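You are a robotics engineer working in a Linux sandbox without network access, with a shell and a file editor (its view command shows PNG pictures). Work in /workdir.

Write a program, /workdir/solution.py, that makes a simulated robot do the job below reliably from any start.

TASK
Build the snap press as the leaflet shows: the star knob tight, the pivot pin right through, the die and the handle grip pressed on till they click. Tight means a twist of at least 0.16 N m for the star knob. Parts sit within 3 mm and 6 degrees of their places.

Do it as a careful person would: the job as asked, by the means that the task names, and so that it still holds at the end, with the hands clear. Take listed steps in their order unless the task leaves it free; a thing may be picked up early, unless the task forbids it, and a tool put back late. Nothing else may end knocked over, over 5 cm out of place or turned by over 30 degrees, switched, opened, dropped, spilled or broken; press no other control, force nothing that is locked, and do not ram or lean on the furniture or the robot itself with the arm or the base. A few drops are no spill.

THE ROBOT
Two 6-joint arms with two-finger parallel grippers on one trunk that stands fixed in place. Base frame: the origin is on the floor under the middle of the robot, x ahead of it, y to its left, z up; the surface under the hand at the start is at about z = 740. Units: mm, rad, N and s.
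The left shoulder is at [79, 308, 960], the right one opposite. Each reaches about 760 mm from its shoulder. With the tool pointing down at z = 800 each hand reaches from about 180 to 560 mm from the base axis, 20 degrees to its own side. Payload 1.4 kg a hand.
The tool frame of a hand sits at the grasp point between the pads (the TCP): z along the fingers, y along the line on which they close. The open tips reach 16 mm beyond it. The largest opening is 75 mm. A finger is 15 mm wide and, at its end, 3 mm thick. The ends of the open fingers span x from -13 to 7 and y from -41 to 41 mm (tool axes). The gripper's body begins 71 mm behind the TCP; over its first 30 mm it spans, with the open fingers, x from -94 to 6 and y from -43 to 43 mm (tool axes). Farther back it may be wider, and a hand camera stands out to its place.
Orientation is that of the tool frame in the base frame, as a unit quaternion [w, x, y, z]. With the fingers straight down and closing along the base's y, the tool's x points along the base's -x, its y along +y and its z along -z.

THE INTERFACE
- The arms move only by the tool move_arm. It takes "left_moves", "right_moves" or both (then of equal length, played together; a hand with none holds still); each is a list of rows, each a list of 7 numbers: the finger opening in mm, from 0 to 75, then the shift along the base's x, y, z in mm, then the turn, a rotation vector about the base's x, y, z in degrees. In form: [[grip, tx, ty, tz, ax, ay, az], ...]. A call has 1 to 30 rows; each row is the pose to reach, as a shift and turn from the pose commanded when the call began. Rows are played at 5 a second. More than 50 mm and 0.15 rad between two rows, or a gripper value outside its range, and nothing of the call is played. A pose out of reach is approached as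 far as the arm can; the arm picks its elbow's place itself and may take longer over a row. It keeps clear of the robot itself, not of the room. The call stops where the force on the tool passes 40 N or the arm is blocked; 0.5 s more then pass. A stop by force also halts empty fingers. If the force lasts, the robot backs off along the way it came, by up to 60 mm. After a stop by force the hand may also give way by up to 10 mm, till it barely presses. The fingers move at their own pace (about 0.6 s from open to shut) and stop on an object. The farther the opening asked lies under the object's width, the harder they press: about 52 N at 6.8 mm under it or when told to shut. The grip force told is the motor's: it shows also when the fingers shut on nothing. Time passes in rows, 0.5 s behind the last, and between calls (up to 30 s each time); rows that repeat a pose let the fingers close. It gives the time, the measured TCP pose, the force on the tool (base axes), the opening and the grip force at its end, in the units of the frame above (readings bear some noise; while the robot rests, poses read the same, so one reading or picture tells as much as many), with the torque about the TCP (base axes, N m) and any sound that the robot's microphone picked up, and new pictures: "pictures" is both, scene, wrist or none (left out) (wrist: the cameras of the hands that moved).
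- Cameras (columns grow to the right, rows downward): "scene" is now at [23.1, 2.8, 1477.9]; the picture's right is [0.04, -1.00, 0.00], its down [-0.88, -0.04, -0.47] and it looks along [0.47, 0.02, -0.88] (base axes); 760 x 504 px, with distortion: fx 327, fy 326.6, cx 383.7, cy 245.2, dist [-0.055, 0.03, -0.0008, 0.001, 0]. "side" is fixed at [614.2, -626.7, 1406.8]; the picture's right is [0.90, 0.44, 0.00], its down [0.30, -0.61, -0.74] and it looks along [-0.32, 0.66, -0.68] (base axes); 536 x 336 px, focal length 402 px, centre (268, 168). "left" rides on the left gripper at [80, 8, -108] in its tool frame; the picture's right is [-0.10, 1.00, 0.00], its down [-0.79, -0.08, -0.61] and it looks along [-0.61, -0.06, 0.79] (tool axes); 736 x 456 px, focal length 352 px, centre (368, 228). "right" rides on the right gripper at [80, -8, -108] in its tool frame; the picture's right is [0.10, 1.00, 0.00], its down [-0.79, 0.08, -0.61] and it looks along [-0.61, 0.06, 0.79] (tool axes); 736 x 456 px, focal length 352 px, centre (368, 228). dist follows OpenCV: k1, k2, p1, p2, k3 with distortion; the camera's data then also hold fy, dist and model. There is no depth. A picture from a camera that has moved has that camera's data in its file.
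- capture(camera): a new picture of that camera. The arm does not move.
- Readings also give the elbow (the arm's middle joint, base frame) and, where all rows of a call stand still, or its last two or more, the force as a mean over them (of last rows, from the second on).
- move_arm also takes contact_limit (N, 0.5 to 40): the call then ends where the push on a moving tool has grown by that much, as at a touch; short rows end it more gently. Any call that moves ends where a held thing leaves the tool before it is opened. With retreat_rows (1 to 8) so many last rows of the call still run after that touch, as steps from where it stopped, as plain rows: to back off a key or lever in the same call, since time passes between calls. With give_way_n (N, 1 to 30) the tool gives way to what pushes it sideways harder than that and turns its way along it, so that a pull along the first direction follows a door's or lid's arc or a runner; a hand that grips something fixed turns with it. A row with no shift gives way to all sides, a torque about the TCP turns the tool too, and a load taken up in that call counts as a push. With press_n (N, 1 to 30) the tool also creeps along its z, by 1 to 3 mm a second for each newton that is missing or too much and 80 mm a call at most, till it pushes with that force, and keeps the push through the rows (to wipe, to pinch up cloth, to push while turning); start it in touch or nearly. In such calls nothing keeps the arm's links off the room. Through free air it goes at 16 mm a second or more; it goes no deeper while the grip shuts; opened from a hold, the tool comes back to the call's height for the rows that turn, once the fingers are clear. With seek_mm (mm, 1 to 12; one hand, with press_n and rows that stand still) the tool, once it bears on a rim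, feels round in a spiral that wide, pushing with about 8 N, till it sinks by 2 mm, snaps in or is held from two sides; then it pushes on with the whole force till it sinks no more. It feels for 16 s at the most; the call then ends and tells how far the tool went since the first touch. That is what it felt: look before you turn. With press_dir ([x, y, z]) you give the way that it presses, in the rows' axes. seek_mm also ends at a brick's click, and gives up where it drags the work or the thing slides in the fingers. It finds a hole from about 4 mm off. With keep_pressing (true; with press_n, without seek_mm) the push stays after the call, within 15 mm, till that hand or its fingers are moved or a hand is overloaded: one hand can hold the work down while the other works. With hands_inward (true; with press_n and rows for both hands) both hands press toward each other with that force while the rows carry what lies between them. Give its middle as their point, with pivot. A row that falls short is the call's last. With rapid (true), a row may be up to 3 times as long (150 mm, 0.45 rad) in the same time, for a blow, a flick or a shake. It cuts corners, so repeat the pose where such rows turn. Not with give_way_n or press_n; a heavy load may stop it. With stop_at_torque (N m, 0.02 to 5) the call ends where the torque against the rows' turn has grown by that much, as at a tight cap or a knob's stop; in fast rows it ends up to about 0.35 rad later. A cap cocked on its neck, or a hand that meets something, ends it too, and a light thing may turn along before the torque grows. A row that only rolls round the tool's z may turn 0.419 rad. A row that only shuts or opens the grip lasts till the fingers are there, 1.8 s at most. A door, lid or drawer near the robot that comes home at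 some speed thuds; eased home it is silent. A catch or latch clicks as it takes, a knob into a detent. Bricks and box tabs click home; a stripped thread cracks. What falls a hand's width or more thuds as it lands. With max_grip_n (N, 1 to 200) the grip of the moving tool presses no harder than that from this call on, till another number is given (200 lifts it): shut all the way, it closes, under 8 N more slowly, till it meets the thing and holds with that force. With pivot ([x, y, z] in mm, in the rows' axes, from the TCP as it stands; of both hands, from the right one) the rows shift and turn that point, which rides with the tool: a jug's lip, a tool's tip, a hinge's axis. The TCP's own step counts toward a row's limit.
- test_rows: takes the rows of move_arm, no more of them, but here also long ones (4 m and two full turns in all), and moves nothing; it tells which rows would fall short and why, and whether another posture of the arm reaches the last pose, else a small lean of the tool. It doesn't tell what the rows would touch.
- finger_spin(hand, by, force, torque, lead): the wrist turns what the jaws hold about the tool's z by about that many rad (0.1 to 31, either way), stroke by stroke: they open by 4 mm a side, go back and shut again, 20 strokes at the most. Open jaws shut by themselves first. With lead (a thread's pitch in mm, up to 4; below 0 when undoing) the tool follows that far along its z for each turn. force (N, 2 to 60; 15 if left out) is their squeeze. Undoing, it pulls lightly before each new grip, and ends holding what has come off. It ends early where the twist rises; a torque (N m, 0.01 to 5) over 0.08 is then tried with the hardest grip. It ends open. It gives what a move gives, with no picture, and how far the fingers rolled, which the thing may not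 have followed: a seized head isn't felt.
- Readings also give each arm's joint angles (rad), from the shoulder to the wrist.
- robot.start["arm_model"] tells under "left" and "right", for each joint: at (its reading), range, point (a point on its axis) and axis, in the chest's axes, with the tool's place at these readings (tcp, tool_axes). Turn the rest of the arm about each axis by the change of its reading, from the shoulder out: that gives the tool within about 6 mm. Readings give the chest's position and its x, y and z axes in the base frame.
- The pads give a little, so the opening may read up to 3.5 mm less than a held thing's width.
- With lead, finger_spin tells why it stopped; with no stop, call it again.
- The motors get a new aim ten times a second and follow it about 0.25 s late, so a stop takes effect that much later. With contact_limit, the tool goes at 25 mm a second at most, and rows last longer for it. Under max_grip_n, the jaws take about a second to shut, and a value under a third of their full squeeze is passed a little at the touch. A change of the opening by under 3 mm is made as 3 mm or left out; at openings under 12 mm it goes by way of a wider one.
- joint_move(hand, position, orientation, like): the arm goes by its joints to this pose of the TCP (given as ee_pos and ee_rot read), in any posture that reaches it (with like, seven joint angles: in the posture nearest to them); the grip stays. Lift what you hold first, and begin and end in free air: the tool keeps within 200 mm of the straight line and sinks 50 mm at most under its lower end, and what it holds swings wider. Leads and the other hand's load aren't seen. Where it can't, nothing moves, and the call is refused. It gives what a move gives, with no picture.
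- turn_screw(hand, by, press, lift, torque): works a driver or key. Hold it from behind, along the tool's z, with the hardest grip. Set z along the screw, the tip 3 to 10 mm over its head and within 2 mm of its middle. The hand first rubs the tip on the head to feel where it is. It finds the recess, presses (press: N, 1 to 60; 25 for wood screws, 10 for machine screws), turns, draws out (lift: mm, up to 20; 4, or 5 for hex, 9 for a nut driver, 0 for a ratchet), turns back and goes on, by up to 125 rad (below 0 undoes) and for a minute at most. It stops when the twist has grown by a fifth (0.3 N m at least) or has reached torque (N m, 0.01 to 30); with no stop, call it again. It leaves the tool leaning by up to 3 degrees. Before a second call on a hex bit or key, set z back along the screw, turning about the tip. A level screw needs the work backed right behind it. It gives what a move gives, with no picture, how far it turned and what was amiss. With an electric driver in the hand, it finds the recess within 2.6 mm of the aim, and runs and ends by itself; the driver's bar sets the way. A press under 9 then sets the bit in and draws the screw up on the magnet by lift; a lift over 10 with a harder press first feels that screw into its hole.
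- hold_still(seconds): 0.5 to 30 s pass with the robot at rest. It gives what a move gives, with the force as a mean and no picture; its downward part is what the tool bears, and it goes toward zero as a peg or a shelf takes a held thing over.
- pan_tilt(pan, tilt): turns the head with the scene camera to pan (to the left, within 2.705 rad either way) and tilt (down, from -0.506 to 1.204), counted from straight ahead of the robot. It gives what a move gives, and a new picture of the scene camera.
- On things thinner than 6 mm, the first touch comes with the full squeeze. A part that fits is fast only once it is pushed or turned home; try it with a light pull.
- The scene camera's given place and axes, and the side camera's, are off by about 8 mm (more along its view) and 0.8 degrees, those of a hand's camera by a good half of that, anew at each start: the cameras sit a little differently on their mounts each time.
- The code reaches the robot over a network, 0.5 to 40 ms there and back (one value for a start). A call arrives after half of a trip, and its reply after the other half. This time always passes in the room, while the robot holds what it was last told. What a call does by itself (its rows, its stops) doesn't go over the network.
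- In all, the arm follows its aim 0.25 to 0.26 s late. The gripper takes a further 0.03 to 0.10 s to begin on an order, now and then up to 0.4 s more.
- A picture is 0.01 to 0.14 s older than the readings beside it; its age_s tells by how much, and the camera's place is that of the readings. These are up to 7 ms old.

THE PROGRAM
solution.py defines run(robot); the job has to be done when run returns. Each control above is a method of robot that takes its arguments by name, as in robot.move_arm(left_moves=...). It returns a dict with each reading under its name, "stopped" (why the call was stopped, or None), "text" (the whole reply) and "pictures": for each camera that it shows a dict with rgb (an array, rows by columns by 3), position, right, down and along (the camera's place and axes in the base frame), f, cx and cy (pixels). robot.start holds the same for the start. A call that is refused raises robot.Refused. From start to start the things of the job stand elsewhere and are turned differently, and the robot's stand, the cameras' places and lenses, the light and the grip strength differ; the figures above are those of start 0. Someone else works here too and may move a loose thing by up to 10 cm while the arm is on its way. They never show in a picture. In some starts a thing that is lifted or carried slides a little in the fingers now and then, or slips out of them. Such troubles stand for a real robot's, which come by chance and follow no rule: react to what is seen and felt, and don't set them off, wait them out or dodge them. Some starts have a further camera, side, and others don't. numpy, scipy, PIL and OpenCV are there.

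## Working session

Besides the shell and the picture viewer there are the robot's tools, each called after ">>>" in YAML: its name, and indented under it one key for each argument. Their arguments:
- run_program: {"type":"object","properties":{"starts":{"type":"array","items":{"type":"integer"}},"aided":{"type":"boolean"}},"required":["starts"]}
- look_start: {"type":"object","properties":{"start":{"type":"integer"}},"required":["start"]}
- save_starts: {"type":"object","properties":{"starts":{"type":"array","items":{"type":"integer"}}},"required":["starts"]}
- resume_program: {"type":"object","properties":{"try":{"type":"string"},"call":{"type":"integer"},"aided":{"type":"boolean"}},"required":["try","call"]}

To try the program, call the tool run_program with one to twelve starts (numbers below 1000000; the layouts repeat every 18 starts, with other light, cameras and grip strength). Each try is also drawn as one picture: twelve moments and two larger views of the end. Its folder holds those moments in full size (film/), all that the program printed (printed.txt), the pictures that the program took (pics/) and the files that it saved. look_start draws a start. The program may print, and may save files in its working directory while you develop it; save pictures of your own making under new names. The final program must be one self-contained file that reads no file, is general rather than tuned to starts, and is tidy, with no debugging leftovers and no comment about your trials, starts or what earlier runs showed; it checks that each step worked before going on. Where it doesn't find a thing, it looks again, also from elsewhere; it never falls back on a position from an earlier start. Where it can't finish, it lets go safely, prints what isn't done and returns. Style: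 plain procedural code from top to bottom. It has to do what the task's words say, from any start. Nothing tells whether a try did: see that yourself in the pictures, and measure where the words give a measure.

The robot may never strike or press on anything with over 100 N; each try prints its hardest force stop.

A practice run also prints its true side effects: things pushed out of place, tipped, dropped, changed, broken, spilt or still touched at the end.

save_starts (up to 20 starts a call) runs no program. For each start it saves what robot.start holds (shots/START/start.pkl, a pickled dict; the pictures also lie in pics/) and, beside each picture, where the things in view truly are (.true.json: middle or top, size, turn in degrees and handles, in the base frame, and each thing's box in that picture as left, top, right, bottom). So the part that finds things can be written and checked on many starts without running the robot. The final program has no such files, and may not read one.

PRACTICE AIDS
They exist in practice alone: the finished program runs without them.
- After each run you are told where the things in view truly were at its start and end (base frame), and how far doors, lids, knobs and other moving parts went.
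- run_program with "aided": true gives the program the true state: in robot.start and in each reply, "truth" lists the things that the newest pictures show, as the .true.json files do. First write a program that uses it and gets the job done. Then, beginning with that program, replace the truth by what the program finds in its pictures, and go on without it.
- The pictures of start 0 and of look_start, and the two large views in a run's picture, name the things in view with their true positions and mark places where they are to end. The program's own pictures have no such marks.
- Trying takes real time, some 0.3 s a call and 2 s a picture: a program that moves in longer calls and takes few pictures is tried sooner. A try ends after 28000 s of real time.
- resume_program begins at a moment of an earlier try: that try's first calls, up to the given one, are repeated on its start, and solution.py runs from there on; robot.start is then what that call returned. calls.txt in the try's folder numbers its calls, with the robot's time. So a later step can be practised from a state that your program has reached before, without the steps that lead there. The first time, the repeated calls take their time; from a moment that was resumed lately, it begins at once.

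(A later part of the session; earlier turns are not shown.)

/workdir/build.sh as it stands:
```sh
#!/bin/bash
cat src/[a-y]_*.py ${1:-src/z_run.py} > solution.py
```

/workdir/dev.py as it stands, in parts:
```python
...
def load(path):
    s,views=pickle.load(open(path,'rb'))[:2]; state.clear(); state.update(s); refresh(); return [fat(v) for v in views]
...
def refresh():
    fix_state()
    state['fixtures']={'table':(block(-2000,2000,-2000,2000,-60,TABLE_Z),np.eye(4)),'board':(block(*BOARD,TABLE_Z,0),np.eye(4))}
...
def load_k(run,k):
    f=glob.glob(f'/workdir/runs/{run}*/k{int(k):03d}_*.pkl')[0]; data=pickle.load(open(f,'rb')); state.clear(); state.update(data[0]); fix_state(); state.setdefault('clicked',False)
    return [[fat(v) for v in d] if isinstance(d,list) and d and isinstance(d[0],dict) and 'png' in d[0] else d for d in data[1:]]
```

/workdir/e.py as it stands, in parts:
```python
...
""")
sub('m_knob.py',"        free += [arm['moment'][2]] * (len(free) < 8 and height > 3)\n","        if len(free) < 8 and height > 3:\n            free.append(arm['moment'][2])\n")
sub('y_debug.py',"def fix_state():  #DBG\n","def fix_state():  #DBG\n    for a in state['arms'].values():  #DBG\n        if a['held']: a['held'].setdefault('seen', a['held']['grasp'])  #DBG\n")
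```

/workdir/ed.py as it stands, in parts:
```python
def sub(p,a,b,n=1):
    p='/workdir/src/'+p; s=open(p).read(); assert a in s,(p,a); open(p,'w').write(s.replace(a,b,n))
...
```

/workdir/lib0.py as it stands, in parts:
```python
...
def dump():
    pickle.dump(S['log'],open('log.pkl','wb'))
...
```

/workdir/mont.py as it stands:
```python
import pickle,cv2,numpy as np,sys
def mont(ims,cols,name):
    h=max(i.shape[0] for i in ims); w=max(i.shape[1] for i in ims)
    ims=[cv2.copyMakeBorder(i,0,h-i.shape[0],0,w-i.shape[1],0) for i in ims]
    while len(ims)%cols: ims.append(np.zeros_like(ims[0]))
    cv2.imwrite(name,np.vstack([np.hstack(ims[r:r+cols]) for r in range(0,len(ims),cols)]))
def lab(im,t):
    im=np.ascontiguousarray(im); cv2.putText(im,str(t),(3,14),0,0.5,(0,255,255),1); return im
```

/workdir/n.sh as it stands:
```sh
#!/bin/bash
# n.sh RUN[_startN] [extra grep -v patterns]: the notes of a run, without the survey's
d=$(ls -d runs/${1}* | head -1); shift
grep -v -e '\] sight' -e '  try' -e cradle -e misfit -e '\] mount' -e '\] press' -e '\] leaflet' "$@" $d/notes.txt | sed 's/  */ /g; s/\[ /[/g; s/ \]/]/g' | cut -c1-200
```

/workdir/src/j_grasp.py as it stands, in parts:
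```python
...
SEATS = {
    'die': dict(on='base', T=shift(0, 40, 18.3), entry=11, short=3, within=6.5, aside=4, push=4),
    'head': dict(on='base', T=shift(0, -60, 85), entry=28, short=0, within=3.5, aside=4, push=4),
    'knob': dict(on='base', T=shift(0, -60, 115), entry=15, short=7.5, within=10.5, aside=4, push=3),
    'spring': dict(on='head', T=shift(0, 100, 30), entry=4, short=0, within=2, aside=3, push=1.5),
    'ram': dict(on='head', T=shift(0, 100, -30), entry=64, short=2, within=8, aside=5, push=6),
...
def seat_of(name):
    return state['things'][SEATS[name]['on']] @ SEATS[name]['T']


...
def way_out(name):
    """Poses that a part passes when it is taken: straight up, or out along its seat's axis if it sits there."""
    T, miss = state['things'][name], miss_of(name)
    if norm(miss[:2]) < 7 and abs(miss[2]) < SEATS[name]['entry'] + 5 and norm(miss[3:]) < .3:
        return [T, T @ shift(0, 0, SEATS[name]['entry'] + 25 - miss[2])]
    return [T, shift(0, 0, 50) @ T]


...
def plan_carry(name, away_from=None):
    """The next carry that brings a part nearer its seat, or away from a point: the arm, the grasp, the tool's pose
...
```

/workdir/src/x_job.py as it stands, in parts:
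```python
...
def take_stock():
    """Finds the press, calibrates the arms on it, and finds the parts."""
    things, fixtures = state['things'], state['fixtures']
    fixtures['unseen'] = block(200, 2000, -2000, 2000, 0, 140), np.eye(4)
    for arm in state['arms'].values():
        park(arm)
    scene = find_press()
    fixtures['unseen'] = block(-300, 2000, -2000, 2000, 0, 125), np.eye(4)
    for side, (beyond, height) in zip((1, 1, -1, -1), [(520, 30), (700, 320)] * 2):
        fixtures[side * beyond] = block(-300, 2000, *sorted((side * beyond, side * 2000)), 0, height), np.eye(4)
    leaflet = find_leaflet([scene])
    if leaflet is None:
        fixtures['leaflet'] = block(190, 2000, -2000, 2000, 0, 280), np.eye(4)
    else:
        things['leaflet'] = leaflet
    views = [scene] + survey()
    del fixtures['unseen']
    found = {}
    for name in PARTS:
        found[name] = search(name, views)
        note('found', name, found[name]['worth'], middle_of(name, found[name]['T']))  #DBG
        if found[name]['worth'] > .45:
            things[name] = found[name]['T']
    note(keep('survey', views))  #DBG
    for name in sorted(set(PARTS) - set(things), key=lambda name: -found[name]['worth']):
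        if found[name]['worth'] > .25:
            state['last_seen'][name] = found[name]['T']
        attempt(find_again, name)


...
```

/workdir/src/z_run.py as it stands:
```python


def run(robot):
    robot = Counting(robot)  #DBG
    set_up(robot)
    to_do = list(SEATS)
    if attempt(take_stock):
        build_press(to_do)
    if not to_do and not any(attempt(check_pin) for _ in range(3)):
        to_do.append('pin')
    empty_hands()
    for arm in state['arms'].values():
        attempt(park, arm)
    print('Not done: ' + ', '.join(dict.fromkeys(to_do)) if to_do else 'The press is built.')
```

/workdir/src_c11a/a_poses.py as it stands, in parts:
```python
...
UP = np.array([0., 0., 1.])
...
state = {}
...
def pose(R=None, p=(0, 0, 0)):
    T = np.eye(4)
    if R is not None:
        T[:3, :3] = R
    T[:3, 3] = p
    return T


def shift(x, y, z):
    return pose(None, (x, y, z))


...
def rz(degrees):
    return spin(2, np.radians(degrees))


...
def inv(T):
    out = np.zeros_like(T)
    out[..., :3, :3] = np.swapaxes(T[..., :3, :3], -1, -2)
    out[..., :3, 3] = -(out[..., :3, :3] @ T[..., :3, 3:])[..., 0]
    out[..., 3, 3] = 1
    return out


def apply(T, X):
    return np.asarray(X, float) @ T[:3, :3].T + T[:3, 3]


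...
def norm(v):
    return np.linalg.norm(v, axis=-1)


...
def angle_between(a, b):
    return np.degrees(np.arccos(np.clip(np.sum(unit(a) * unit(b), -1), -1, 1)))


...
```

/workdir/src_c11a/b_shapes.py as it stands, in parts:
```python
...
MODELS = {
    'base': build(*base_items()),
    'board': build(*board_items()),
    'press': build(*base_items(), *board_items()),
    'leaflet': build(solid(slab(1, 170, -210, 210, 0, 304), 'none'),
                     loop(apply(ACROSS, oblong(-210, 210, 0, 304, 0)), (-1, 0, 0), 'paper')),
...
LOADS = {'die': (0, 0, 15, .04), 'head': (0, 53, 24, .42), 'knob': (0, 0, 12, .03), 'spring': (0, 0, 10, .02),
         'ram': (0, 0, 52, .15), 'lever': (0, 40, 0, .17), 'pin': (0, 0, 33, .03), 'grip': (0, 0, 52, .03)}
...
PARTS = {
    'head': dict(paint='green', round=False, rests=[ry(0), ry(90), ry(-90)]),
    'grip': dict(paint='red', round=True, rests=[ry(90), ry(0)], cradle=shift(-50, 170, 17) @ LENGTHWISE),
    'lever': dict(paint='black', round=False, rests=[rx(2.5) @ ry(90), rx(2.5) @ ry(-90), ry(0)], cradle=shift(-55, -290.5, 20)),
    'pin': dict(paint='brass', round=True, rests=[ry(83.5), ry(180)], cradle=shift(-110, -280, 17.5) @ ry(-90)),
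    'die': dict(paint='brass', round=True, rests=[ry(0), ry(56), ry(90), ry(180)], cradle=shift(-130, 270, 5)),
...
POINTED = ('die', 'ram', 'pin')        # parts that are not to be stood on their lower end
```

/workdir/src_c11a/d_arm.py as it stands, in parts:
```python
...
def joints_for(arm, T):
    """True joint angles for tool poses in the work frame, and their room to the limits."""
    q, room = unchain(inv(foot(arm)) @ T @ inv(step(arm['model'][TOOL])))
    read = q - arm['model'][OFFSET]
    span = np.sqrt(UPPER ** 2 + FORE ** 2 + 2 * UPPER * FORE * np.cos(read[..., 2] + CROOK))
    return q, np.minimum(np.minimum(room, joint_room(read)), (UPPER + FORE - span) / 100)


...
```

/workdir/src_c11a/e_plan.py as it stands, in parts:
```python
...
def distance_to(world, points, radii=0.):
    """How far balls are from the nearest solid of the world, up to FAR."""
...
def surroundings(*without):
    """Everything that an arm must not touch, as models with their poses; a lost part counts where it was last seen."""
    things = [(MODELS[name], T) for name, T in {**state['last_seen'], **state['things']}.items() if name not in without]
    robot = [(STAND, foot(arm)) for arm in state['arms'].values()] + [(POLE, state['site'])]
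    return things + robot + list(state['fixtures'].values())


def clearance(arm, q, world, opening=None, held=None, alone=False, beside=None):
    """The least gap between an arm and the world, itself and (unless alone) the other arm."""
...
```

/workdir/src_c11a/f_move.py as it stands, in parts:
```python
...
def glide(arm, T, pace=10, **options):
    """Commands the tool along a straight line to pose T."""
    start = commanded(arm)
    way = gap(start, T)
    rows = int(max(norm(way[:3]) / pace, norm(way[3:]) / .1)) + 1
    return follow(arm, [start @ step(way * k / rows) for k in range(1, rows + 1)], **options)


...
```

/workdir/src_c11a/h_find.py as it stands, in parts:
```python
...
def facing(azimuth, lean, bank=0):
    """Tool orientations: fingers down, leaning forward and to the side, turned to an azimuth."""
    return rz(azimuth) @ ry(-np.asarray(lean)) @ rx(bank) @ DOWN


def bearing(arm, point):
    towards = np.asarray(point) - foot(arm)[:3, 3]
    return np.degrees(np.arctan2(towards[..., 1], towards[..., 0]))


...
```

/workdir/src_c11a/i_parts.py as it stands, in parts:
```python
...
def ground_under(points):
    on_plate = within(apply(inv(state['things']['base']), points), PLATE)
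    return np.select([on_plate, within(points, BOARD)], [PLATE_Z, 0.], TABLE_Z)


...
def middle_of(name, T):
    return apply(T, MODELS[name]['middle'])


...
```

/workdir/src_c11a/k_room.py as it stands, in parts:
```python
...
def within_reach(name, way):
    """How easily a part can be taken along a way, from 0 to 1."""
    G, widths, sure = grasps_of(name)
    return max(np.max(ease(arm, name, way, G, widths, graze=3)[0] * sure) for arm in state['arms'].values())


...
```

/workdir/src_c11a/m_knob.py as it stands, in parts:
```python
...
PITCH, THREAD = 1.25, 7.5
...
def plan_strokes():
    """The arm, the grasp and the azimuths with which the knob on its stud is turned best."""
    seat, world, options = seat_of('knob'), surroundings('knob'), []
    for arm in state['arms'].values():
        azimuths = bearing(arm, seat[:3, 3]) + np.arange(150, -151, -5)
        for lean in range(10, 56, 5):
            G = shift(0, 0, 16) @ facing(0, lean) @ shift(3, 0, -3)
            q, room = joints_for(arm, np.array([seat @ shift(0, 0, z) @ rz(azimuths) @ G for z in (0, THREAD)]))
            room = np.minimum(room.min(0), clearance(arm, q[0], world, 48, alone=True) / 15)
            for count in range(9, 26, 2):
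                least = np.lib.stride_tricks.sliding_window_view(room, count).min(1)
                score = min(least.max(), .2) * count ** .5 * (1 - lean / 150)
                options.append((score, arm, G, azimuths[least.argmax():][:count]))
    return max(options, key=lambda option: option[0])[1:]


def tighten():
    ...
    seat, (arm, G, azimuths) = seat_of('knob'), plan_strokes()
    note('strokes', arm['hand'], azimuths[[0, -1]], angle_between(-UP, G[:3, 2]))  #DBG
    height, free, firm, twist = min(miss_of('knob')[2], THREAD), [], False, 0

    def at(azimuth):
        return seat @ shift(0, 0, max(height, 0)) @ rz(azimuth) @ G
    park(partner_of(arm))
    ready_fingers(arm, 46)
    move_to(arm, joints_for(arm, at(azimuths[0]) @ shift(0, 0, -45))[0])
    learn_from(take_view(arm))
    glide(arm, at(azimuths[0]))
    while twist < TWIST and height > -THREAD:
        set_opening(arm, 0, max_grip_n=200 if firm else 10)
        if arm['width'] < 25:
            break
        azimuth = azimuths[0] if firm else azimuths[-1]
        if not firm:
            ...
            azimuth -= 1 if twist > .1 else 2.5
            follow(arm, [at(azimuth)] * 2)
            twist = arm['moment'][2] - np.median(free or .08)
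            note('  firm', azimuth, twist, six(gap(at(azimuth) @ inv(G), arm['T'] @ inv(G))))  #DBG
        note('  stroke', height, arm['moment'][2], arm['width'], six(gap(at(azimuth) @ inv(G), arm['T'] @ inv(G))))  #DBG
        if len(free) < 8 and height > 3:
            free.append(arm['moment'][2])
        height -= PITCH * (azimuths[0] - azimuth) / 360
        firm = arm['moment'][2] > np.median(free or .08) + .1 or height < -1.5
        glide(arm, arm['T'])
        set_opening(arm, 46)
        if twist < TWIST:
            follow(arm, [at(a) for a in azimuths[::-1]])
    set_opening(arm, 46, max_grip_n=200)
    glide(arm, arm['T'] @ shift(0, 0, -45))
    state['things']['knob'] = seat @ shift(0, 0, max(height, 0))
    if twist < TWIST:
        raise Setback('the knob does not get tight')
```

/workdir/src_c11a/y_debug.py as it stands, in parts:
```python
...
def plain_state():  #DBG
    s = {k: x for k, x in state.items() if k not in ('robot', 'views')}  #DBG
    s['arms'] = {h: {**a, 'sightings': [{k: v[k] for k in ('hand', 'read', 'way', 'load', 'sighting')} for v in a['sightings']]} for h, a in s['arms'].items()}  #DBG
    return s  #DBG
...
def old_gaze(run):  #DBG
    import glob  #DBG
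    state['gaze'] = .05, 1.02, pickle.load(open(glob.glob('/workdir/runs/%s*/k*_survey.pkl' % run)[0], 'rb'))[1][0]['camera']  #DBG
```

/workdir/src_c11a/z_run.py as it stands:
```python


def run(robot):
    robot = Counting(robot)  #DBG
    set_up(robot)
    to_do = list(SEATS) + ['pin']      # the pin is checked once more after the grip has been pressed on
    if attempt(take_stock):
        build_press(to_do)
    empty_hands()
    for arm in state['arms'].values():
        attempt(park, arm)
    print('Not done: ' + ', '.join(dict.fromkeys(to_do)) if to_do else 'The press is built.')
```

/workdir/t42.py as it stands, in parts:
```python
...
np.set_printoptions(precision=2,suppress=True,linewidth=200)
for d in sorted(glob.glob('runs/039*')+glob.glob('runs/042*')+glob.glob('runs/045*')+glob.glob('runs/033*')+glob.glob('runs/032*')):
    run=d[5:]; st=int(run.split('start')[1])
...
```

```bash
cd /workdir && ./n.sh 047_start113 -e anchor -e ' feed ' | awk '/strokes/{f=1} /DONE knob/{print;exit} f' | cut -c1-150 | awk 'NR<6 || NR%4==0 || NR>54'; ./n.sh 047_start112 -e anchor -e ' feed ' | awk '/strokes/{f=1} /DONE knob/{print;exit} f' | cut -c1-150 | awk 'NR<3 || NR%6==0 || NR>52'
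```

```text
[241 76] strokes right [89.24 49.24] 55.0
[247 77] stroke 6.81 0.07 31.5 [0.5 -0.2 1. 0.2 -0.2 0.9]
[252 77] stroke 6.68 0.09 31.5 [1.8 -0.4 -1.2 -0.3 -0.4 0.7]
[257 77] stroke 6.54 0.09 32.2 [0.2 0.3 -4. 0. 0.4 0.6]
[262 77] stroke 6.4 0.07 32.8 [1.1 0.6 -1.2 0.1 -0.1 1.]
[277 77] stroke 5.98 0.07 33.4 [1. -0.2 0.2 -0.2 -0.3 0.8]
[297 77] stroke 5.43 0.04 32.2 [1.1 -0.4 0.1 0. -0.4 0.8]
[317 78] stroke 4.87 0.13 33.3 [0.7 0.3 0.6 -0.1 -0. 1.2]
[337 78] stroke 4.31 0.1 32.8 [-0.3 0.6 -2.6 -0. 0. 1.2]
[357 78] stroke 3.76 0.0 32.8 [-0.4 -1.2 -0.5 0.1 -0.1 0.9]
[377 78] stroke 3.2 0.03 33.1 [-2. -1.9 -2.6 -0. 0.2 0.5]
[397 79] stroke 2.65 0.06 31.2 [-0.3 0.3 -0.2 -0.1 -0.1 1.2]
[417 79] stroke 2.09 0.12 33.3 [0.1 0.4 -0.2 -0.2 -0. 1.2]
[437 79] stroke 1.54 0.12 31.6 [0.1 0.1 0.8 0.1 -0.3 0.8]
[457 79] stroke 0.98 0.11 33.3 [1.4 -0. 3.3 -0.3 -0.6 1.5]
[477 80] stroke 0.43 0.07 31.7 [-0.5 -0.5 -1.3 -0. -0.1 0.9]
[497 80] stroke -0.13 0.11 33.4 [0.1 0.4 -1.9 -0.3 0. 1.1]
[512 80] stroke -0.55 0.06 31.9 [-1.3 -1.7 -1.1 0.1 0. 1.2]
[517 80] stroke -0.69 0.06 32.6 [-1.5 -2. -1.6 0.2 0.2 0.8]
[522 80] stroke -0.82 0.17 33.4 [0.7 -0.2 -2.6 -0.3 -0.2 1.3]
[527 80] stroke -0.96 0.12 33.5 [1.5 -0.7 -2.1 -0.1 -0.6 1.4]
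[532 80] stroke -1.1 0.26 33.4 [0.2 -2.7 -3.3 -0.2 -0.3 1.1]
[537 80] firm 86.74 0.06 [2.6 -0.5 9. -0.9 -1.6 1.4]
[538 80] firm 84.24 0.05 [1.9 -0. 8.5 -0.6 -1.7 1.9]
[539 80] firm 81.74 0.05 [1.1 -0.2 8.8 -0.5 -1.6 1.5]
[540 80] firm 79.24 -0.12 [0.3 -0.3 8.6 -0.5 -1.4 1.5]
[541 80] firm 76.74 0.4 [0.1 -0.2 8.5 -0.5 -1.7 2.1]
[542 80] firm 75.74 0.37 [-0.1 -0.3 8.4 -0.6 -1.8 2.6]
[543 80] firm 74.74 0.66 [-0.3 -0.4 8.6 -0.6 -1.8 2.9]
[543 80] stroke -1.24 0.73 30.6 [-0.3 -0.4 8.6 -0.6 -1.8 2.9]
[549 81] watch [-11.86 0.88 193.45] own [-384.93 350.39 232.47] 1139
[551 82] watch [-28.34 -158.71 63.28] own [-12.5 3.66 193.79] 1225
[551 82] measure knob k059@658 0.47 [93, 116] [0.5 0.46] by [-0. -1.4 0.6 -0.7 0.5 -3.] seat [-0. -1.4 0.6 -0.6 0.5 0.] sd [0.49 0.76 0.74]
[551 82] DONE knob k060@658 [0.1 -1.4 0.6 -0.7 0.4 0.] False
[207 78] strokes right [110.34 70.34] 15.0
[207 80] SETBACK no free way for the left arm k053@299
[230 81] stroke 6.63 0.03 33.3 [-0.1 -0.2 0.3 0.1 -0.2 0.7]
[260 81] stroke 5.8 0.06 31.9 [0.5 0.1 -0.1 -0. -0.2 0.4]
[290 81] stroke 4.96 0.06 32.1 [0.3 0.5 0. -0. -0.1 0.5]
[320 82] stroke 4.13 0.08 33.4 [1. 0. -0.3 0.1 -0.3 0.3]
[350 82] stroke 3.3 0.11 33.1 [0.7 0.2 0.2 -0.2 -0.1 0.5]
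[380 83] stroke 2.46 0.08 31.9 [1.3 0.4 2.5 -0.2 -0.6 0.4]
[410 83] stroke 1.63 0.07 32.2 [1.1 0.3 1.3 0.1 -0.3 0.7]
[440 83] stroke 0.8 0.1 33.4 [2.3 0.7 1.4 -0.2 -0.6 0.5]
[465 84] stroke 0.1 0.09 32.9 [1.6 0.8 1.4 -0.1 -0.3 0.7]
[470 84] stroke -0.04 0.03 33.1 [2.1 0.4 0.6 0. -0.3 0.4]
[475 84] stroke -0.18 0.1 33.4 [2.2 -0.3 0.5 -0.2 -0.6 0.5]
[480 84] stroke -0.32 0.06 33.4 [2.6 0.3 -1. 0. -0.3 0.6]
[485 84] stroke -0.45 0.04 32.9 [2.1 0.3 0.7 -0.3 -0.5 0.3]
[490 84] stroke -0.59 0.34 31.8 [1.5 0.1 0.4 -0.1 -0.3 2.5]
[495 84] firm 107.84 0.45 [0.7 0.1 1. -0.5 0.1 2.2]
[496 84] firm 106.84 0.44 [0.5 -0.1 0.8 -0.4 0.1 3.]
[497 84] firm 105.84 0.63 [0.6 0. 0.7 -0.4 0.1 4.]
[497 84] stroke -0.73 0.68 32.4 [0.6 0. 0.7 -0.4 0.1 4.]
[504 85] watch [-203.03 -88.22 85.06] own [-346.34 449.21 240.55] 620
[506 86] watch [55.06 -63.58 144.94] own [-202.7 -87.15 85.27] 608
[506 86] measure knob k054@603 0.54 [67, 129] [0.64 0.51] by [-0.1 -0.4 0.5 0.5 -0.8 -5.1] seat [-0.1 -0.4 0.5 0.4 -0.8 0.] sd [0.57 0.42 0.54]
[506 86] DONE knob k055@603 [-0.1 -0.4 0.5 0.5 -0.8 0.] False
```

```bash
cd /workdir && python3 - <<'E'
from ed import sub
sub('m_knob.py','''        firm = arm['moment'][2] > np.median(free or .08) + .1 or height < -1.5
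''','''        dragged = norm((arm['T'] - at(azimuth))[:2, 3]) > 8
        firm = arm['moment'][2] > np.median(free or .08) + .1 or dragged or height < -1.5
''')
sub('m_knob.py','''            q, room = joints_for(arm, np.array([seat @ shift(0, 0, z) @ rz(azimuths) @ G for z in (0, THREAD)]))
''','''            tools = seat @ rz(azimuths) @ G
            q, room = joints_for(arm, np.array([tools, shift(0, 0, THREAD) @ tools, tools @ shift(0, 0, -30)]))
''')
sub('m_knob.py','''    glide(arm, arm['T'] @ shift(0, 0, -45))
''','''    glide(arm, arm['T'] @ shift(0, 0, -30))
''')
sub('m_knob.py','''at(azimuths[0]) @ shift(0, 0, -45))[0])''','''at(azimuths[0]) @ shift(0, 0, -35))[0])''')
E
cat t16.py; python3 - <<'E'
from dev import *
for s in range(18):
    T={}
    for f in glob.glob(f'/workdir/shots/{s}/pics/*.true.json'):
        for t in json.load(open(f))['things']: T[t['name']]=t
    print(s,T['snap press base']['centre'])
E
cat > t53.py <<'E'
from dev import *
import dev
np.set_printoptions(precision=1,suppress=True,linewidth=200)
for d in sorted(glob.glob('runs/04[5-7]*')):
    L=[l for l in open(d+'/notes.txt') if 'DONE head' in l]
    if not L: continue
    k=L[0].split(' k')[1][:3]; load_k(d[5:],k); refresh()
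    arm,G,az=plan_strokes()
    old=[l for l in open(d+'/notes.txt') if 'strokes' in l][:1]
    print(d,arm['hand'],az[0]-az[-1],round(angle_between(-UP,G[:3,2])),old)
E
python3 t53.py
```

```text
from dev import *
import dev,sys
np.set_printoptions(precision=2,suppress=True,linewidth=200)
t0=time.time()
for n in SEATS: G,w,s=grasps_of(n); print(n,len(G),np.unique(w,return_counts=True),s.max().round(2),round(time.time()-t0,1))
for r in sys.argv[1].split(','):
    load_state(r)
    print('layout',r,inv(state['site'])[:3,3].round())
    for name in (sys.argv[2].split(',') if len(sys.argv)>2 else SEATS):
        for other in list(SEATS)[:list(SEATS).index(name)]: state['things'][other]=seat_of(other)
        for k in range(4):
            t0=time.time()
            try: arm,G,w,T,place=plan_carry(name)
            except Setback as e: print('   FAIL',e); break
            if time.time()-t0>6: print('   time',round(time.time()-t0))
            if place is None: break
            state['things'][name]=place
0 [435.0, -48.0, 814.0]
1 [435.0, 3.0, 814.0]
2 [485.0, 102.0, 814.0]
3 [485.0, 2.0, 814.0]
4 [485.0, 2.0, 814.0]
5 [535.0, 103.0, 814.0]
6 [485.0, 153.0, 814.0]
7 [485.0, 53.0, 814.0]
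8 [535.0, 103.0, 814.0]
9 [535.0, 53.0, 814.0]
10 [485.0, 152.0, 814.0]
11 [435.0, 2.0, 814.0]
12 [485.0, 53.0, 814.0]
13 [485.0, 53.0, 814.0]
14 [435.0, 2.0, 814.0]
15 [585.0, 53.0, 814.0]
16 [485.0, 53.0, 814.0]
17 [485.0, 103.0, 814.0]
runs/045_start103 right 120.0 20 ['[395 115] strokes right [ 99.61 -20.39] 20.0\n']
runs/045_start105 right 90.0 55 ['[176 63] strokes right [84.6 -5.4] 55.0\n']
runs/045_start106 right 40.00000000000001 40 ['[239 96] strokes right [103.79  63.79] 40.0\n']
runs/045_start117 right 100.0 55 ['[224 70] strokes right [95.73 -4.27] 55.0\n']
runs/046_start114 left 120.0 10 ['[170 73] strokes left [ -41.42 -121.42] 10.0\n']
runs/046_start120 right 40.0 40 ['[185 75] strokes right [103.79  63.79] 40.0\n']
runs/046_start124 right 40.0 40 ['[210 102] strokes right [ 88.84 -21.16] 20.0\n']
runs/046_start136 left 40.0 30 ['[215 84] strokes left [ -71.87 -111.87] 10.0\n']
runs/047_start109 right 60.0 10 ['[243 96] strokes right [ 16.84 -73.16] 10.0\n']
runs/047_start110 left 40.0 35 ['[189 79] strokes left [  18.22 -101.78] 10.0\n']
runs/047_start111 right 120.0 20 ['[247 81] strokes right [ 19.13 -40.87] 10.0\n']
runs/047_start112 right 40.0 30 ['[207 78] strokes right [110.34  70.34] 15.0\n']
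runs/047_start113 right 40.00000000000001 55 ['[241 76] strokes right [89.24 49.24] 55.0\n']
```

```bash
cd /workdir && cat > t54.py <<'E'
from dev import *
import dev
np.set_printoptions(precision=1,suppress=True,linewidth=250)
for run in ['047_start110','047_start112']:
    L=[l for l in open('runs/'+run+'/notes.txt') if 'DONE head' in l]
    k=L[0].split(' k')[1][:3]; load_k(run,k); refresh()
    seat, world = seat_of('knob'), surroundings('knob')
    for arm in state['arms'].values():
        azimuths = bearing(arm, seat[:3, 3]) + np.arange(150, -151, -10)
        print(run,arm['hand'],azimuths.round().astype(int))
        for lean in (10,20,35):
            G = shift(0, 0, 16) @ facing(0, lean) @ shift(3, 0, -3)
            tools = seat @ rz(azimuths) @ G
            q, room = joints_for(arm, np.array([tools, shift(0, 0, THREAD) @ tools, tools @ shift(0, 0, -30)]))
            print(lean,'room ',(room[:2].min(0)*100).astype(int)); print(lean,'room3',(room[2]*100).astype(int)); print(lean,'clear',clearance(arm, q[0], world, 48, alone=True).astype(int))
E
python3 t54.py
```

```text
047_start110 left [ 118  108   98   88   78   68   58   48   38   28   18    8   -2  -12  -22  -32  -42  -52  -62  -72  -82  -92 -102 -112 -122 -132 -142 -152 -162 -172 -182]
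10 room  [-57 -39 -21  -4   0   3   6  10  12  12  12  12  13  13  13  13  12  12  12  12  11  11  10   8   5   1  -1  -4 -20 -37 -55]
10 room3 [-57 -40 -30 -27 -18 -12  -7  -2   2   6   7   8   9   9   9   9   9   9   8   7   6   4   0  -5 -10 -17 -25 -28 -30 -38 -56]
10 clear [ 0  3  5  4  3  1 -1  0 -1  0  2  2  2  2  1  1  2  2  2  2  4  5  4  3  2  1  1  1  1  2  2]
20 room  [-62 -45 -36 -32 -27 -11   4  16  25  32  38  44  48  51  53  54  53  51  48  43  37  31  24  14   2 -15 -27 -32 -37 -44 -60]
20 room3 [-62 -46 -40 -36 -31 -26 -12   6  19  28  36  43  48  52  54  55  54  52  47  42  35  27  17   3 -18 -26 -31 -36 -40 -45 -61]
20 clear [-5 -4 -3 -1  1  1  0  0  1  1  1  1  1  1  1  0  1  1  1  2  3  4  4  3  1  0  0 -2 -4 -6 -5]
35 room  [-72 -64 -54 -47 -39 -30  -5  21  42  61  77  90 100 108 112 113 112 108 100  90  77  60  41  19  -9 -31 -40 -48 -56 -65 -73]
35 room3 [-92 -83 -72 -58 -43 -35 -26  10  34  54  72  86  96 104 109 110 109 104  96  85  71  53  33   8 -26 -36 -44 -59 -73 -84 -93]
35 clear [ -4  -1  -5 -10  -6  -2   0   0   0   1   1   1   1   1  -2  -3  -2  -2   0   3   4   4   3   2   0  -5  -7  -1  -1  -3  -5]
047_start110 right [ 188  178  168  158  148  138  128  118  108   98   88   78   68   58   48   38   28   18    8   -2  -12  -22  -32  -42  -52  -62  -72  -82  -92 -102 -112]
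10 room  [-55 -46 -46 -46 -45 -45 -45 -44 -44 -44 -43 -43 -42 -42 -42 -42 -41 -41 -41 -41 -41 -42 -42 -42 -43 -43 -43 -44 -44 -44 -55]
10 room3 [-57 -57 -56 -55 -54 -53 -52 -51 -50 -48 -47 -46 -46 -45 -44 -44 -44 -44 -44 -45 -46 -47 -48 -49 -50 -51 -52 -54 -55 -55 -56]
10 clear [ 10   5   0  -2  -6  -8  -8  -9  -8  -4  -3   0   3   6   2   3   8   8   4   2  -2  -3  -5  -8  -9 -10 -10  -7  -3   1   6]
20 room  [-81 -77 -73 -67 -61 -53 -46 -38 -30 -23 -17 -11  -6  -3   0   0   0  -2  -5  -9 -15 -21 -28 -36 -44 -51 -59 -65 -71 -76 -80]
20 room3 [-96 -91 -86 -79 -71 -63 -54 -44 -35 -26 -18 -11  -5  -1   1   2   1   0  -4 -10 -16 -24 -33 -42 -52 -61 -69 -77 -84 -90 -95]
20 clear [ 32  25  18  11   4  -2  -8 -10  -8  -6  -4  -2   0   0   0   1   1   1   0   0  -2  -4  -7  -9  -9  -4   0   7  13   0  -5]
35 room  [-130 -122 -112 -100  -85  -69  -51  -31  -12    6   23   37   49   57   62   64   63   58   50   39   24    8  -10  -29  -48  -67  -83  -98 -111 -121 -129]
35 room3 [-149 -140 -129 -115  -98  -80  -59  -38  -16    5   25   42   55   66   72   74   72   66   57   43   26    7  -13  -35  -57  -78  -97 -113 -127 -139 -148]
35 clear [25 40 40 30 20  8 -4 -8 -2  4  4  3  2  0  0  0  1  1  1  1  0 -2 -1 -7 -6  6 18 27 32 16  0]
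047_start112 left [ 110  100   90   80   70   60   50   40   30   20   10    0  -10  -20  -30  -40  -50  -60  -70  -80  -90 -100 -110 -120 -130 -140 -150 -160 -170 -180 -190]
10 room  [-54 -51 -50 -50 -50 -49 -49 -49 -48 -48 -48 -47 -47 -47 -47 -47 -47 -47 -47 -48 -48 -48 -49 -49 -49 -50 -50 -50 -51 -51 -57]
10 room3 [-62 -62 -61 -60 -59 -58 -56 -55 -54 -53 -52 -51 -50 -50 -49 -49 -49 -50 -50 -51 -52 -53 -54 -56 -57 -58 -59 -60 -61 -62 -62]
10 clear [-12 -10 -10 -10 -10  -9  -7  -5  -4 -10  -7 -10 -11 -11 -12 -12 -13  -9 -10 -10 -10 -11 -11 -11  -9  -6  -4   0   3   2  -3]
20 room  [-86 -82 -77 -71 -65 -58 -50 -42 -35 -28 -21 -15 -11  -8  -6  -5  -6  -8 -11 -16 -21 -28 -35 -43 -51 -58 -65 -72 -78 -82 -86]
20 room3 [-101  -96  -90  -83  -76  -67  -58  -48  -39  -31  -23  -16  -10   -6   -3   -3   -3   -6  -10  -16  -23  -31  -40  -49  -58  -67  -76  -84  -91  -96 -101]
20 clear [ -4  -3  -8 -10  -7  -5  -9  -8  -7  -7  -5  -3  -3  -1   0   1   0   0  -1  -2  -4  -6  -8 -10  -7   0   5   6   8   8   6]
35 room  [-135 -127 -116 -104  -89  -73  -55  -35  -16    1   18   32   43   52   57   58   57   52   43   32   18    1  -17  -36  -55  -74  -90 -105 -117 -127 -135]
35 room3 [-154 -145 -133 -119 -102  -84  -63  -42  -20    1   20   37   50   60   66   68   66   60   50   37   20    0  -20  -42  -64  -85 -103 -120 -134 -145 -154]
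35 clear [15 14 15  6 -2 -2 -8 -8 -3  1  1  1  0 -4 -4 -3 -4 -1  4  5  5  5 -3 -8 -2 -6 -6  0  5  2 -4]
047_start112 right [ 180  170  160  150  140  130  120  110  100   90   80   70   60   50   40   30   20   10    0  -10  -20  -30  -40  -50  -60  -70  -80  -90 -100 -110 -120]
10 room  [-57 -39 -22  -4   7  10  14  17  20  23  23  23  24  24  24  24  24  24  24  24  24  24  21  18  15  12   8  -1 -19 -37 -54]
10 room3 [-58 -40 -23  -7  -4   0   3   7  11  14  17  19  19  20  20  21  21  20  20  19  18  15  12   8   4   0  -2  -6 -20 -37 -55]
10 clear [ 2  2  2 -2 -2 -2 -2  0  4  6  4  1 -2 -2 -2 -2  1  2  2  2  1  1  2  2  2  3  5  6  5  3  2]
20 room  [-62 -46 -38 -28 -12   0  11  22  32  41  49  55  59  62  65  65  65  63  60  55  50  42  33  23  12   1 -10 -24 -37 -43 -59]
20 room3 [-63 -47 -41 -37 -33 -15   0  12  24  34  42  50  56  60  62  63  63  60  56  50  43  35  25  14   1 -13 -32 -37 -41 -44 -60]
20 clear [-1  0  1  1  1  1  1  3  4  5  4  3  1  1  1  1  2  2  2  2  1  1  1  1  2  3  4  5  4  0 -1]
35 room  [-72 -59 -55 -49 -41 -32   2  25  45  64  79  92 102 110 114 115 114 110 103  93  80  64  47  27   4 -31 -40 -48 -54 -59 -68]
35 room3 [-80 -71 -60 -52 -45 -37 -12  15  37  57  73  87  98 106 110 112 110 106  98  88  74  57  38  17  -9 -36 -44 -51 -59 -70 -79]
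35 clear [17 10  0 -6 -3  0  2  3  5  5  5  4  2  0  0  0  1  1  1  0 -3 -4 -3 -4 -1  4 -3 -7 -1  3 -6]
```

```bash
cd /workdir && ls states | tr '\n' ' '; cat > t55.py <<'E'
from dev import *
import dev,sys,time,io,contextlib
np.set_printoptions(precision=2,suppress=True,linewidth=200)
R=np.random.default_rng(int(sys.argv[1]))
runs=[d[5:] for d in sorted(glob.glob('runs/04[5-7]*')+glob.glob('runs/039*')) if glob.glob(d+'/k*_survey.pkl')]
names=sys.argv[3].split(',') if len(sys.argv)>3 else list(SEATS)
for case in range(int(sys.argv[2])):
    run=runs[R.integers(len(runs))]; name=names[case%len(names)]
    load_k(run,glob.glob('runs/'+run+'/k*_survey.pkl')[0].split('/k')[-1][:3]); refresh(); state['last_seen']={}
    for other in list(SEATS)[:list(SEATS).index(name)]: state['things'][other]=seat_of(other)
    while True:
        rests=PARTS[name]['rests']; i=R.integers(len(rests))
        if name in POINTED and rests[i][2,2]>.9: continue
        T=shift(R.uniform(-210,110),R.uniform(-360,360),0)@rz(R.uniform(0,360))@rests[i]@pose(None,-MODELS[name]['middle'])
        V=apply(T,MODELS[name]['V']); g=ground_under(V)
        T[2,3]-=(V[:,2]-g).min()
        c=apply(T,LOADS[name][:3])
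        if ground_under(c)!=g.max(): continue
        if distance_to([(MODELS[o],P) for o,P in state['things'].items() if o!=name],apply(T,MODELS[name]['skin'])).min()>-.5: break
    state['things'][name]=T; out=[]; t=time.time()
    with contextlib.redirect_stdout(io.StringIO()):
        w=within_reach(name,way_out(name))
        for k in range(6):
            try: arm,G,wd,tool,place=plan_carry(name)
            except Setback as e: out.append('FAIL'); break
            out.append(arm['hand'][0])
            if place is None: break
            state['things'][name]=place
        else: out.append('LOOP')
    print(case,run,inv(state['site'])[:2,3].round(),name,'rest',i,middle_of(name,T).round(),'reach %.2f'%w,out,round(time.time()-t),flush=True)
    if out[-1] in('FAIL','LOOP') or w<.05:
        state['things'][name]=T; pickle.dump((plain_state(),name),open('/tmp/mc_%s_%d.pkl'%(sys.argv[1],case),'wb'))
E
(nice python3 t55.py 1 320 > /tmp/mc1.txt 2>&1 &); ./build.sh; sleep 60; cat /tmp/mc1.txt
```

```text
0.pkl 1.pkl 10.pkl 11.pkl 12.pkl 13.pkl 15.pkl 16.pkl 2.pkl 3.pkl 4.pkl 5.pkl 6.pkl 7.pkl 8.pkl 9.pkl 0 045_start118 [476. 156.] die rest 1 [-75. 236.  10.] reach 0.06 ['l'] 4
1 046_start124 [492.  37.] head rest 1 [-201.  183.   19.] reach 0.53 ['l', 'r'] 3
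2 047_start110 [486.  86.] knob rest 1 [  42. -142.   12.] reach 0.99 ['l'] 2
3 047_start113 [531. 120.] spring rest 0 [ -81. -214.   10.] reach 0.67 ['l'] 3
4 039_start90 [426. -34.] ram rest 2 [-120.  -11.   45.] reach 0.98 ['r', 'l'] 15
5 047_start109 [438.  13.] lever rest 2 [  47. -222.   12.] reach 0.96 ['r', 'l'] 3
```

>>> run_program:
  starts: [115,116,119,121,122]

```text
start 115: the program ran to its end; ended at 1522 s after 1128 calls; force stops 0; side effects: none; picture: runs/049_start115/film.png
truly, at the start (base frame, mm): press head middle [563.0, -268.0, 792.0], turned -53.0 degrees; return spring middle [358.0, 97.0, 759.0], turned 57.0 degrees; press ram middle [385.0, 177.0, 794.0], turned -143.0 degrees; press lever middle [430.0, -187.0, 769.0], turned 72.0 degrees; pivot pin middle [350.0, -230.0, 767.0], turned -90.0 degrees; lower die middle [278.0, 357.0, 752.0], turned -162.0 degrees; star knob middle [277.0, -205.0, 751.0], turned -124.0 degrees; handle grip middle [435.0, 270.0, 766.0], turned 178.0 degrees; snap press work board middle [435.0, 50.0, 759.0], turned -90.0 degrees; snap press base middle [485.0, 53.0, 814.0], turned -90.0 degrees
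truly, at the end (base frame, mm): press head middle [485.0, 38.0, 877.0], turned -90.0 degrees; return spring middle [486.0, 89.0, 874.0], turned 76.0 degrees; press ram middle [486.0, 89.0, 850.0], turned 124.0 degrees; press lever middle [486.0, 103.0, 906.0], turned 91.0 degrees; pivot pin middle [481.0, 51.0, 907.0], turned -89.0 degrees; lower die middle [486.0, 90.0, 779.0], turned -125.0 degrees; star knob middle [485.0, -10.0, 875.0], turned 82.0 degrees; handle grip middle [486.0, 175.0, 905.0], turned 179.0 degrees; coiled strap middle [360.0, 631.0, 749.0], turned 90.0 degrees; folded orange pouch middle [460.0, 615.0, 749.0], turned -96.0 degrees
truly, parts that move: pink mailer right inner wall turns from 90 (shut) to 0 (open) degrees: 0 at the start, 0 to 0 on the way, 0 at the end; pink mailer right wall top turns from 90 (shut) to 0 (open) degrees: 0 at the start, 0 to 0 on the way, 0 at the end
Setback: the spring is not where it was
The press is built.

start 116: the program ran to its end; ended at 1459 s after 1050 calls; force stops 0; side effects: none; picture: runs/049_start116/film.png
truly, at the start (base frame, mm): press head middle [384.0, -77.0, 792.0], turned -18.0 degrees; return spring middle [331.0, 318.0, 754.0], turned -31.0 degrees; press ram middle [608.0, 286.0, 794.0], turned 141.0 degrees; press lever middle [480.0, -137.0, 769.0], turned 80.0 degrees; pivot pin middle [400.0, -180.0, 767.0], turned -90.0 degrees; lower die middle [430.0, 429.0, 761.0], turned -153.0 degrees; star knob middle [426.0, -1.0, 760.0], turned 22.0 degrees; handle grip middle [485.0, 320.0, 766.0], turned 177.0 degrees; snap press work board middle [485.0, 100.0, 759.0], turned -90.0 degrees; snap press base middle [535.0, 103.0, 814.0], turned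 -90.0 degrees
truly, at the end (base frame, mm): press head middle [536.0, 88.0, 877.0], turned -91.0 degrees; return spring middle [537.0, 139.0, 874.0], turned 49.0 degrees; press ram middle [537.0, 139.0, 849.0], turned 128.0 degrees; press lever middle [536.0, 155.0, 906.0], turned 94.0 degrees; pivot pin middle [532.0, 102.0, 907.0], turned -87.0 degrees; lower die middle [535.0, 139.0, 779.0], turned -65.0 degrees; star knob middle [535.0, 39.0, 876.0], turned -81.0 degrees; handle grip middle [536.0, 227.0, 905.0], turned 179.0 degrees; coiled strap middle [410.0, 681.0, 749.0], turned 90.0 degrees; folded orange pouch middle [510.0, 665.0, 749.0], turned -96.0 degrees
truly, parts that move: pink mailer right inner wall turns from 90 (shut) to 0 (open) degrees: 0 at the start, 0 to 0 on the way, 0 at the end; pink mailer right wall top turns from 90 (shut) to 0 (open) degrees: 0 at the start, 0 to 0 on the way, 0 at the end
Setback: the cameras do not show the knob in the hand
Setback: something is in the way of the knob
Setback: no free way for the right arm
The press is built.

start 119: the program ran to its end; ended at 288 s after 164 calls; force stops 0; side effects: none; picture: runs/049_start119/film.png
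truly, at the start (base frame, mm): press head middle [311.0, -405.0, 783.0], turned -151.0 degrees; return spring middle [234.0, 113.0, 755.0], turned -118.0 degrees; press ram middle [375.0, 315.0, 794.0], turned -110.0 degrees; press lever middle [380.0, -237.0, 769.0], turned 78.0 degrees; pivot pin middle [300.0, -280.0, 767.0], turned -90.0 degrees; lower die middle [286.0, 298.0, 761.0], turned 47.0 degrees; star knob middle [286.0, -163.0, 760.0], turned 50.0 degrees; handle grip middle [385.0, 220.0, 766.0], turned 177.0 degrees; snap press work board middle [385.0, 0.0, 759.0], turned -90.0 degrees; snap press base middle [435.0, 2.0, 814.0], turned -90.0 degrees; snap press leaflet middle [695.0, 90.0, 873.0], turned -78.0 degrees
truly, at the end (base frame, mm): press head middle [311.0, -405.0, 783.0], turned -151.0 degrees; return spring middle [234.0, 113.0, 755.0], turned -118.0 degrees; press ram middle [375.0, 315.0, 794.0], turned -110.0 degrees; press lever middle [380.0, -237.0, 769.0], turned 78.0 degrees; pivot pin middle [300.0, -280.0, 767.0], turned -90.0 degrees; lower die middle [435.0, 40.0, 779.0], turned 179.0 degrees; star knob middle [286.0, -163.0, 760.0], turned 50.0 degrees; handle grip middle [385.0, 220.0, 766.0], turned 177.0 degrees; coiled strap middle [311.0, 581.0, 749.0], turned 90.0 degrees; folded orange pouch middle [410.0, 565.0, 749.0], turned -96.0 degrees; pink mailer right inner wall middle [360.0, 706.0, 741.0], turned to 0.0 degrees (shut 90.0, open 0.0); folded green pouch middle [510.0, 600.0, 749.0], turned -86.0 degrees; pink mailer right wall top middle [360.0, 740.0, 741.0], turned to 0.0 degrees (shut 90.0, open 0.0); pink mailer right front ear middle [274.0, 783.0, 741.0], turned to -0.0 degrees (shut 90.0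, open 0.0)
truly, parts that move: pink mailer right inner wall turns from 90 (shut) to 0 (open) degrees: 0 at the start, 0 to 0 on the way, 0 at the end; pink mailer right wall top turns from 90 (shut) to 0 (open) degrees: 0 at the start, 0 to 0 on the way, 0 at the end; pink mailer right front ear turns from 90 (shut) to 0 (open) degrees: -0 at the start, -0 to -0 on the way, -0 at the end; pink mailer right outer wall turns from 90 (shut) to 0 (open) degrees: -0 at the start, -0 to -0 on the way, -0 at the end
Setback: no free way for the right arm
Setback: no free way for the right arm
Setback: no free way for the right arm
Setback: no free way for the right arm
Setback: no free way for the right arm
Setback: no free way for the right arm
Setback: no free way for the right arm
Setback: no free way for the right arm
Setback: no free way for the right arm
Not done: head, knob, spring, ram, lever, pin, grip

start 121: the program ran to its end; ended at 1788 s after 1380 calls; force stops 0; side effects: none; picture: runs/049_start121/film.png
truly, at the start (base frame, mm): press head middle [640.0, 25.0, 759.0], turned -91.0 degrees; return spring middle [286.0, 184.0, 755.0], turned 117.0 degrees; press ram middle [547.0, 196.0, 794.0], turned -94.0 degrees; press lever middle [430.0, -187.0, 769.0], turned 76.0 degrees; pivot pin middle [350.0, -230.0, 767.0], turned -90.0 degrees; lower die middle [308.0, 308.0, 761.0], turned -174.0 degrees; star knob middle [337.0, -110.0, 760.0], turned 71.0 degrees; handle grip middle [435.0, 270.0, 766.0], turned 177.0 degrees; snap press work board middle [435.0, 50.0, 759.0], turned -90.0 degrees; snap press base middle [485.0, 52.0, 814.0], turned -90.0 degrees
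truly, at the end (base frame, mm): press head middle [482.0, 39.0, 877.0], turned -92.0 degrees; return spring middle [485.0, 90.0, 874.0], turned -108.0 degrees; press ram middle [484.0, 89.0, 849.0], turned 174.0 degrees; press lever middle [483.0, 105.0, 906.0], turned 94.0 degrees; pivot pin middle [478.0, 52.0, 907.0], turned -88.0 degrees; lower die middle [482.0, 90.0, 779.0], turned -123.0 degrees; star knob middle [480.0, -10.0, 876.0], turned 9.0 degrees; handle grip middle [484.0, 177.0, 905.0], turned 179.0 degrees; coiled strap middle [361.0, 631.0, 749.0], turned 90.0 degrees; folded orange pouch middle [460.0, 615.0, 749.0], turned -96.0 degrees
truly, parts that move: pink mailer right inner wall turns from 90 (shut) to 0 (open) degrees: 0 at the start, 0 to 0 on the way, 0 at the end; pink mailer right wall top turns from 90 (shut) to 0 (open) degrees: 0 at the start, 0 to 0 on the way, 0 at the end
Setback: the right camera finds no place to watch from
Setback: the knob does not go in
Setback: the left camera finds no place to watch from
Setback: the left camera finds no place to watch from
The press is built.

start 122: the program ran to its end; ended at 1612 s after 1105 calls; force stops 0; side effects: none; picture: runs/049_start122/film.png
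truly, at the start (base frame, mm): press head middle [446.0, -198.0, 792.0], turned 103.0 degrees; return spring middle [514.0, 152.0, 759.0], turned -79.0 degrees; press ram middle [337.0, 385.0, 785.0], turned -48.0 degrees; press lever middle [380.0, -237.0, 769.0], turned 74.0 degrees; pivot pin middle [300.0, -280.0, 767.0], turned -90.0 degrees; lower die middle [239.0, 241.0, 752.0], turned -34.0 degrees; star knob middle [355.0, -129.0, 760.0], turned -61.0 degrees; handle grip middle [385.0, 220.0, 766.0], turned 177.0 degrees; snap press work board middle [385.0, 0.0, 759.0], turned -90.0 degrees; snap press base middle [435.0, 3.0, 814.0], turned -90.0 degrees
truly, at the end (base frame, mm): press head middle [437.0, -11.0, 877.0], turned -91.0 degrees; return spring middle [438.0, 40.0, 873.0], turned -86.0 degrees; press ram middle [438.0, 40.0, 849.0], turned -88.0 degrees; press lever middle [437.0, 54.0, 906.0], turned 90.0 degrees; pivot pin middle [433.0, 2.0, 906.0], turned -91.0 degrees; lower die middle [436.0, 40.0, 779.0], turned -89.0 degrees; star knob middle [436.0, -60.0, 876.0], turned -78.0 degrees; handle grip middle [437.0, 126.0, 905.0], turned 180.0 degrees; coiled strap middle [310.0, 581.0, 749.0], turned 90.0 degrees; folded orange pouch middle [410.0, 565.0, 749.0], turned -96.0 degrees; pink mailer right inner wall middle [360.0, 707.0, 741.0], turned to 0.0 degrees (shut 90.0, open 0.0); folded green pouch middle [510.0, 600.0, 749.0], turned -86.0 degrees; pink mailer right wall top middle [360.0, 740.0, 741.0], turned to 0.0 degrees (shut 90.0, open 0.0); pink mailer right front ear middle [274.0, 783.0, 741.0], turned to -0.0 degrees (shut 90.0, open 0.0); pink mailer right outer wall middle [360.0, 774.0, 741.0], turned to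 -0.0 degrees (shut 90.0, open 0.0)
truly, parts that move: pink mailer right inner wall turns from 90 (shut) to 0 (open) degrees: 0 at the start, 0 to 0 on the way, 0 at the end; pink mailer right wall top turns from 90 (shut) to 0 (open) degrees: 0 at the start, 0 to 0 on the way, 0 at the end; pink mailer right front ear turns from 90 (shut) to 0 (open) degrees: -0 at the start, -0 to -0 on the way, -0 at the end; pink mailer right outer wall turns from 90 (shut) to 0 (open) degrees: -0 at the start, -0 to -0 on the way, -0 at the end; pink mailer right back ear turns from 90 (shut) to 0 (open) degrees: 0 at the start, 0 to 0 on the way, 0 at the end
Setback: no way to hold the pin
Setback: no way to hold the pin
Setback: no way to hold the pin
Setback: no way to hold the pin
The press is built.
```

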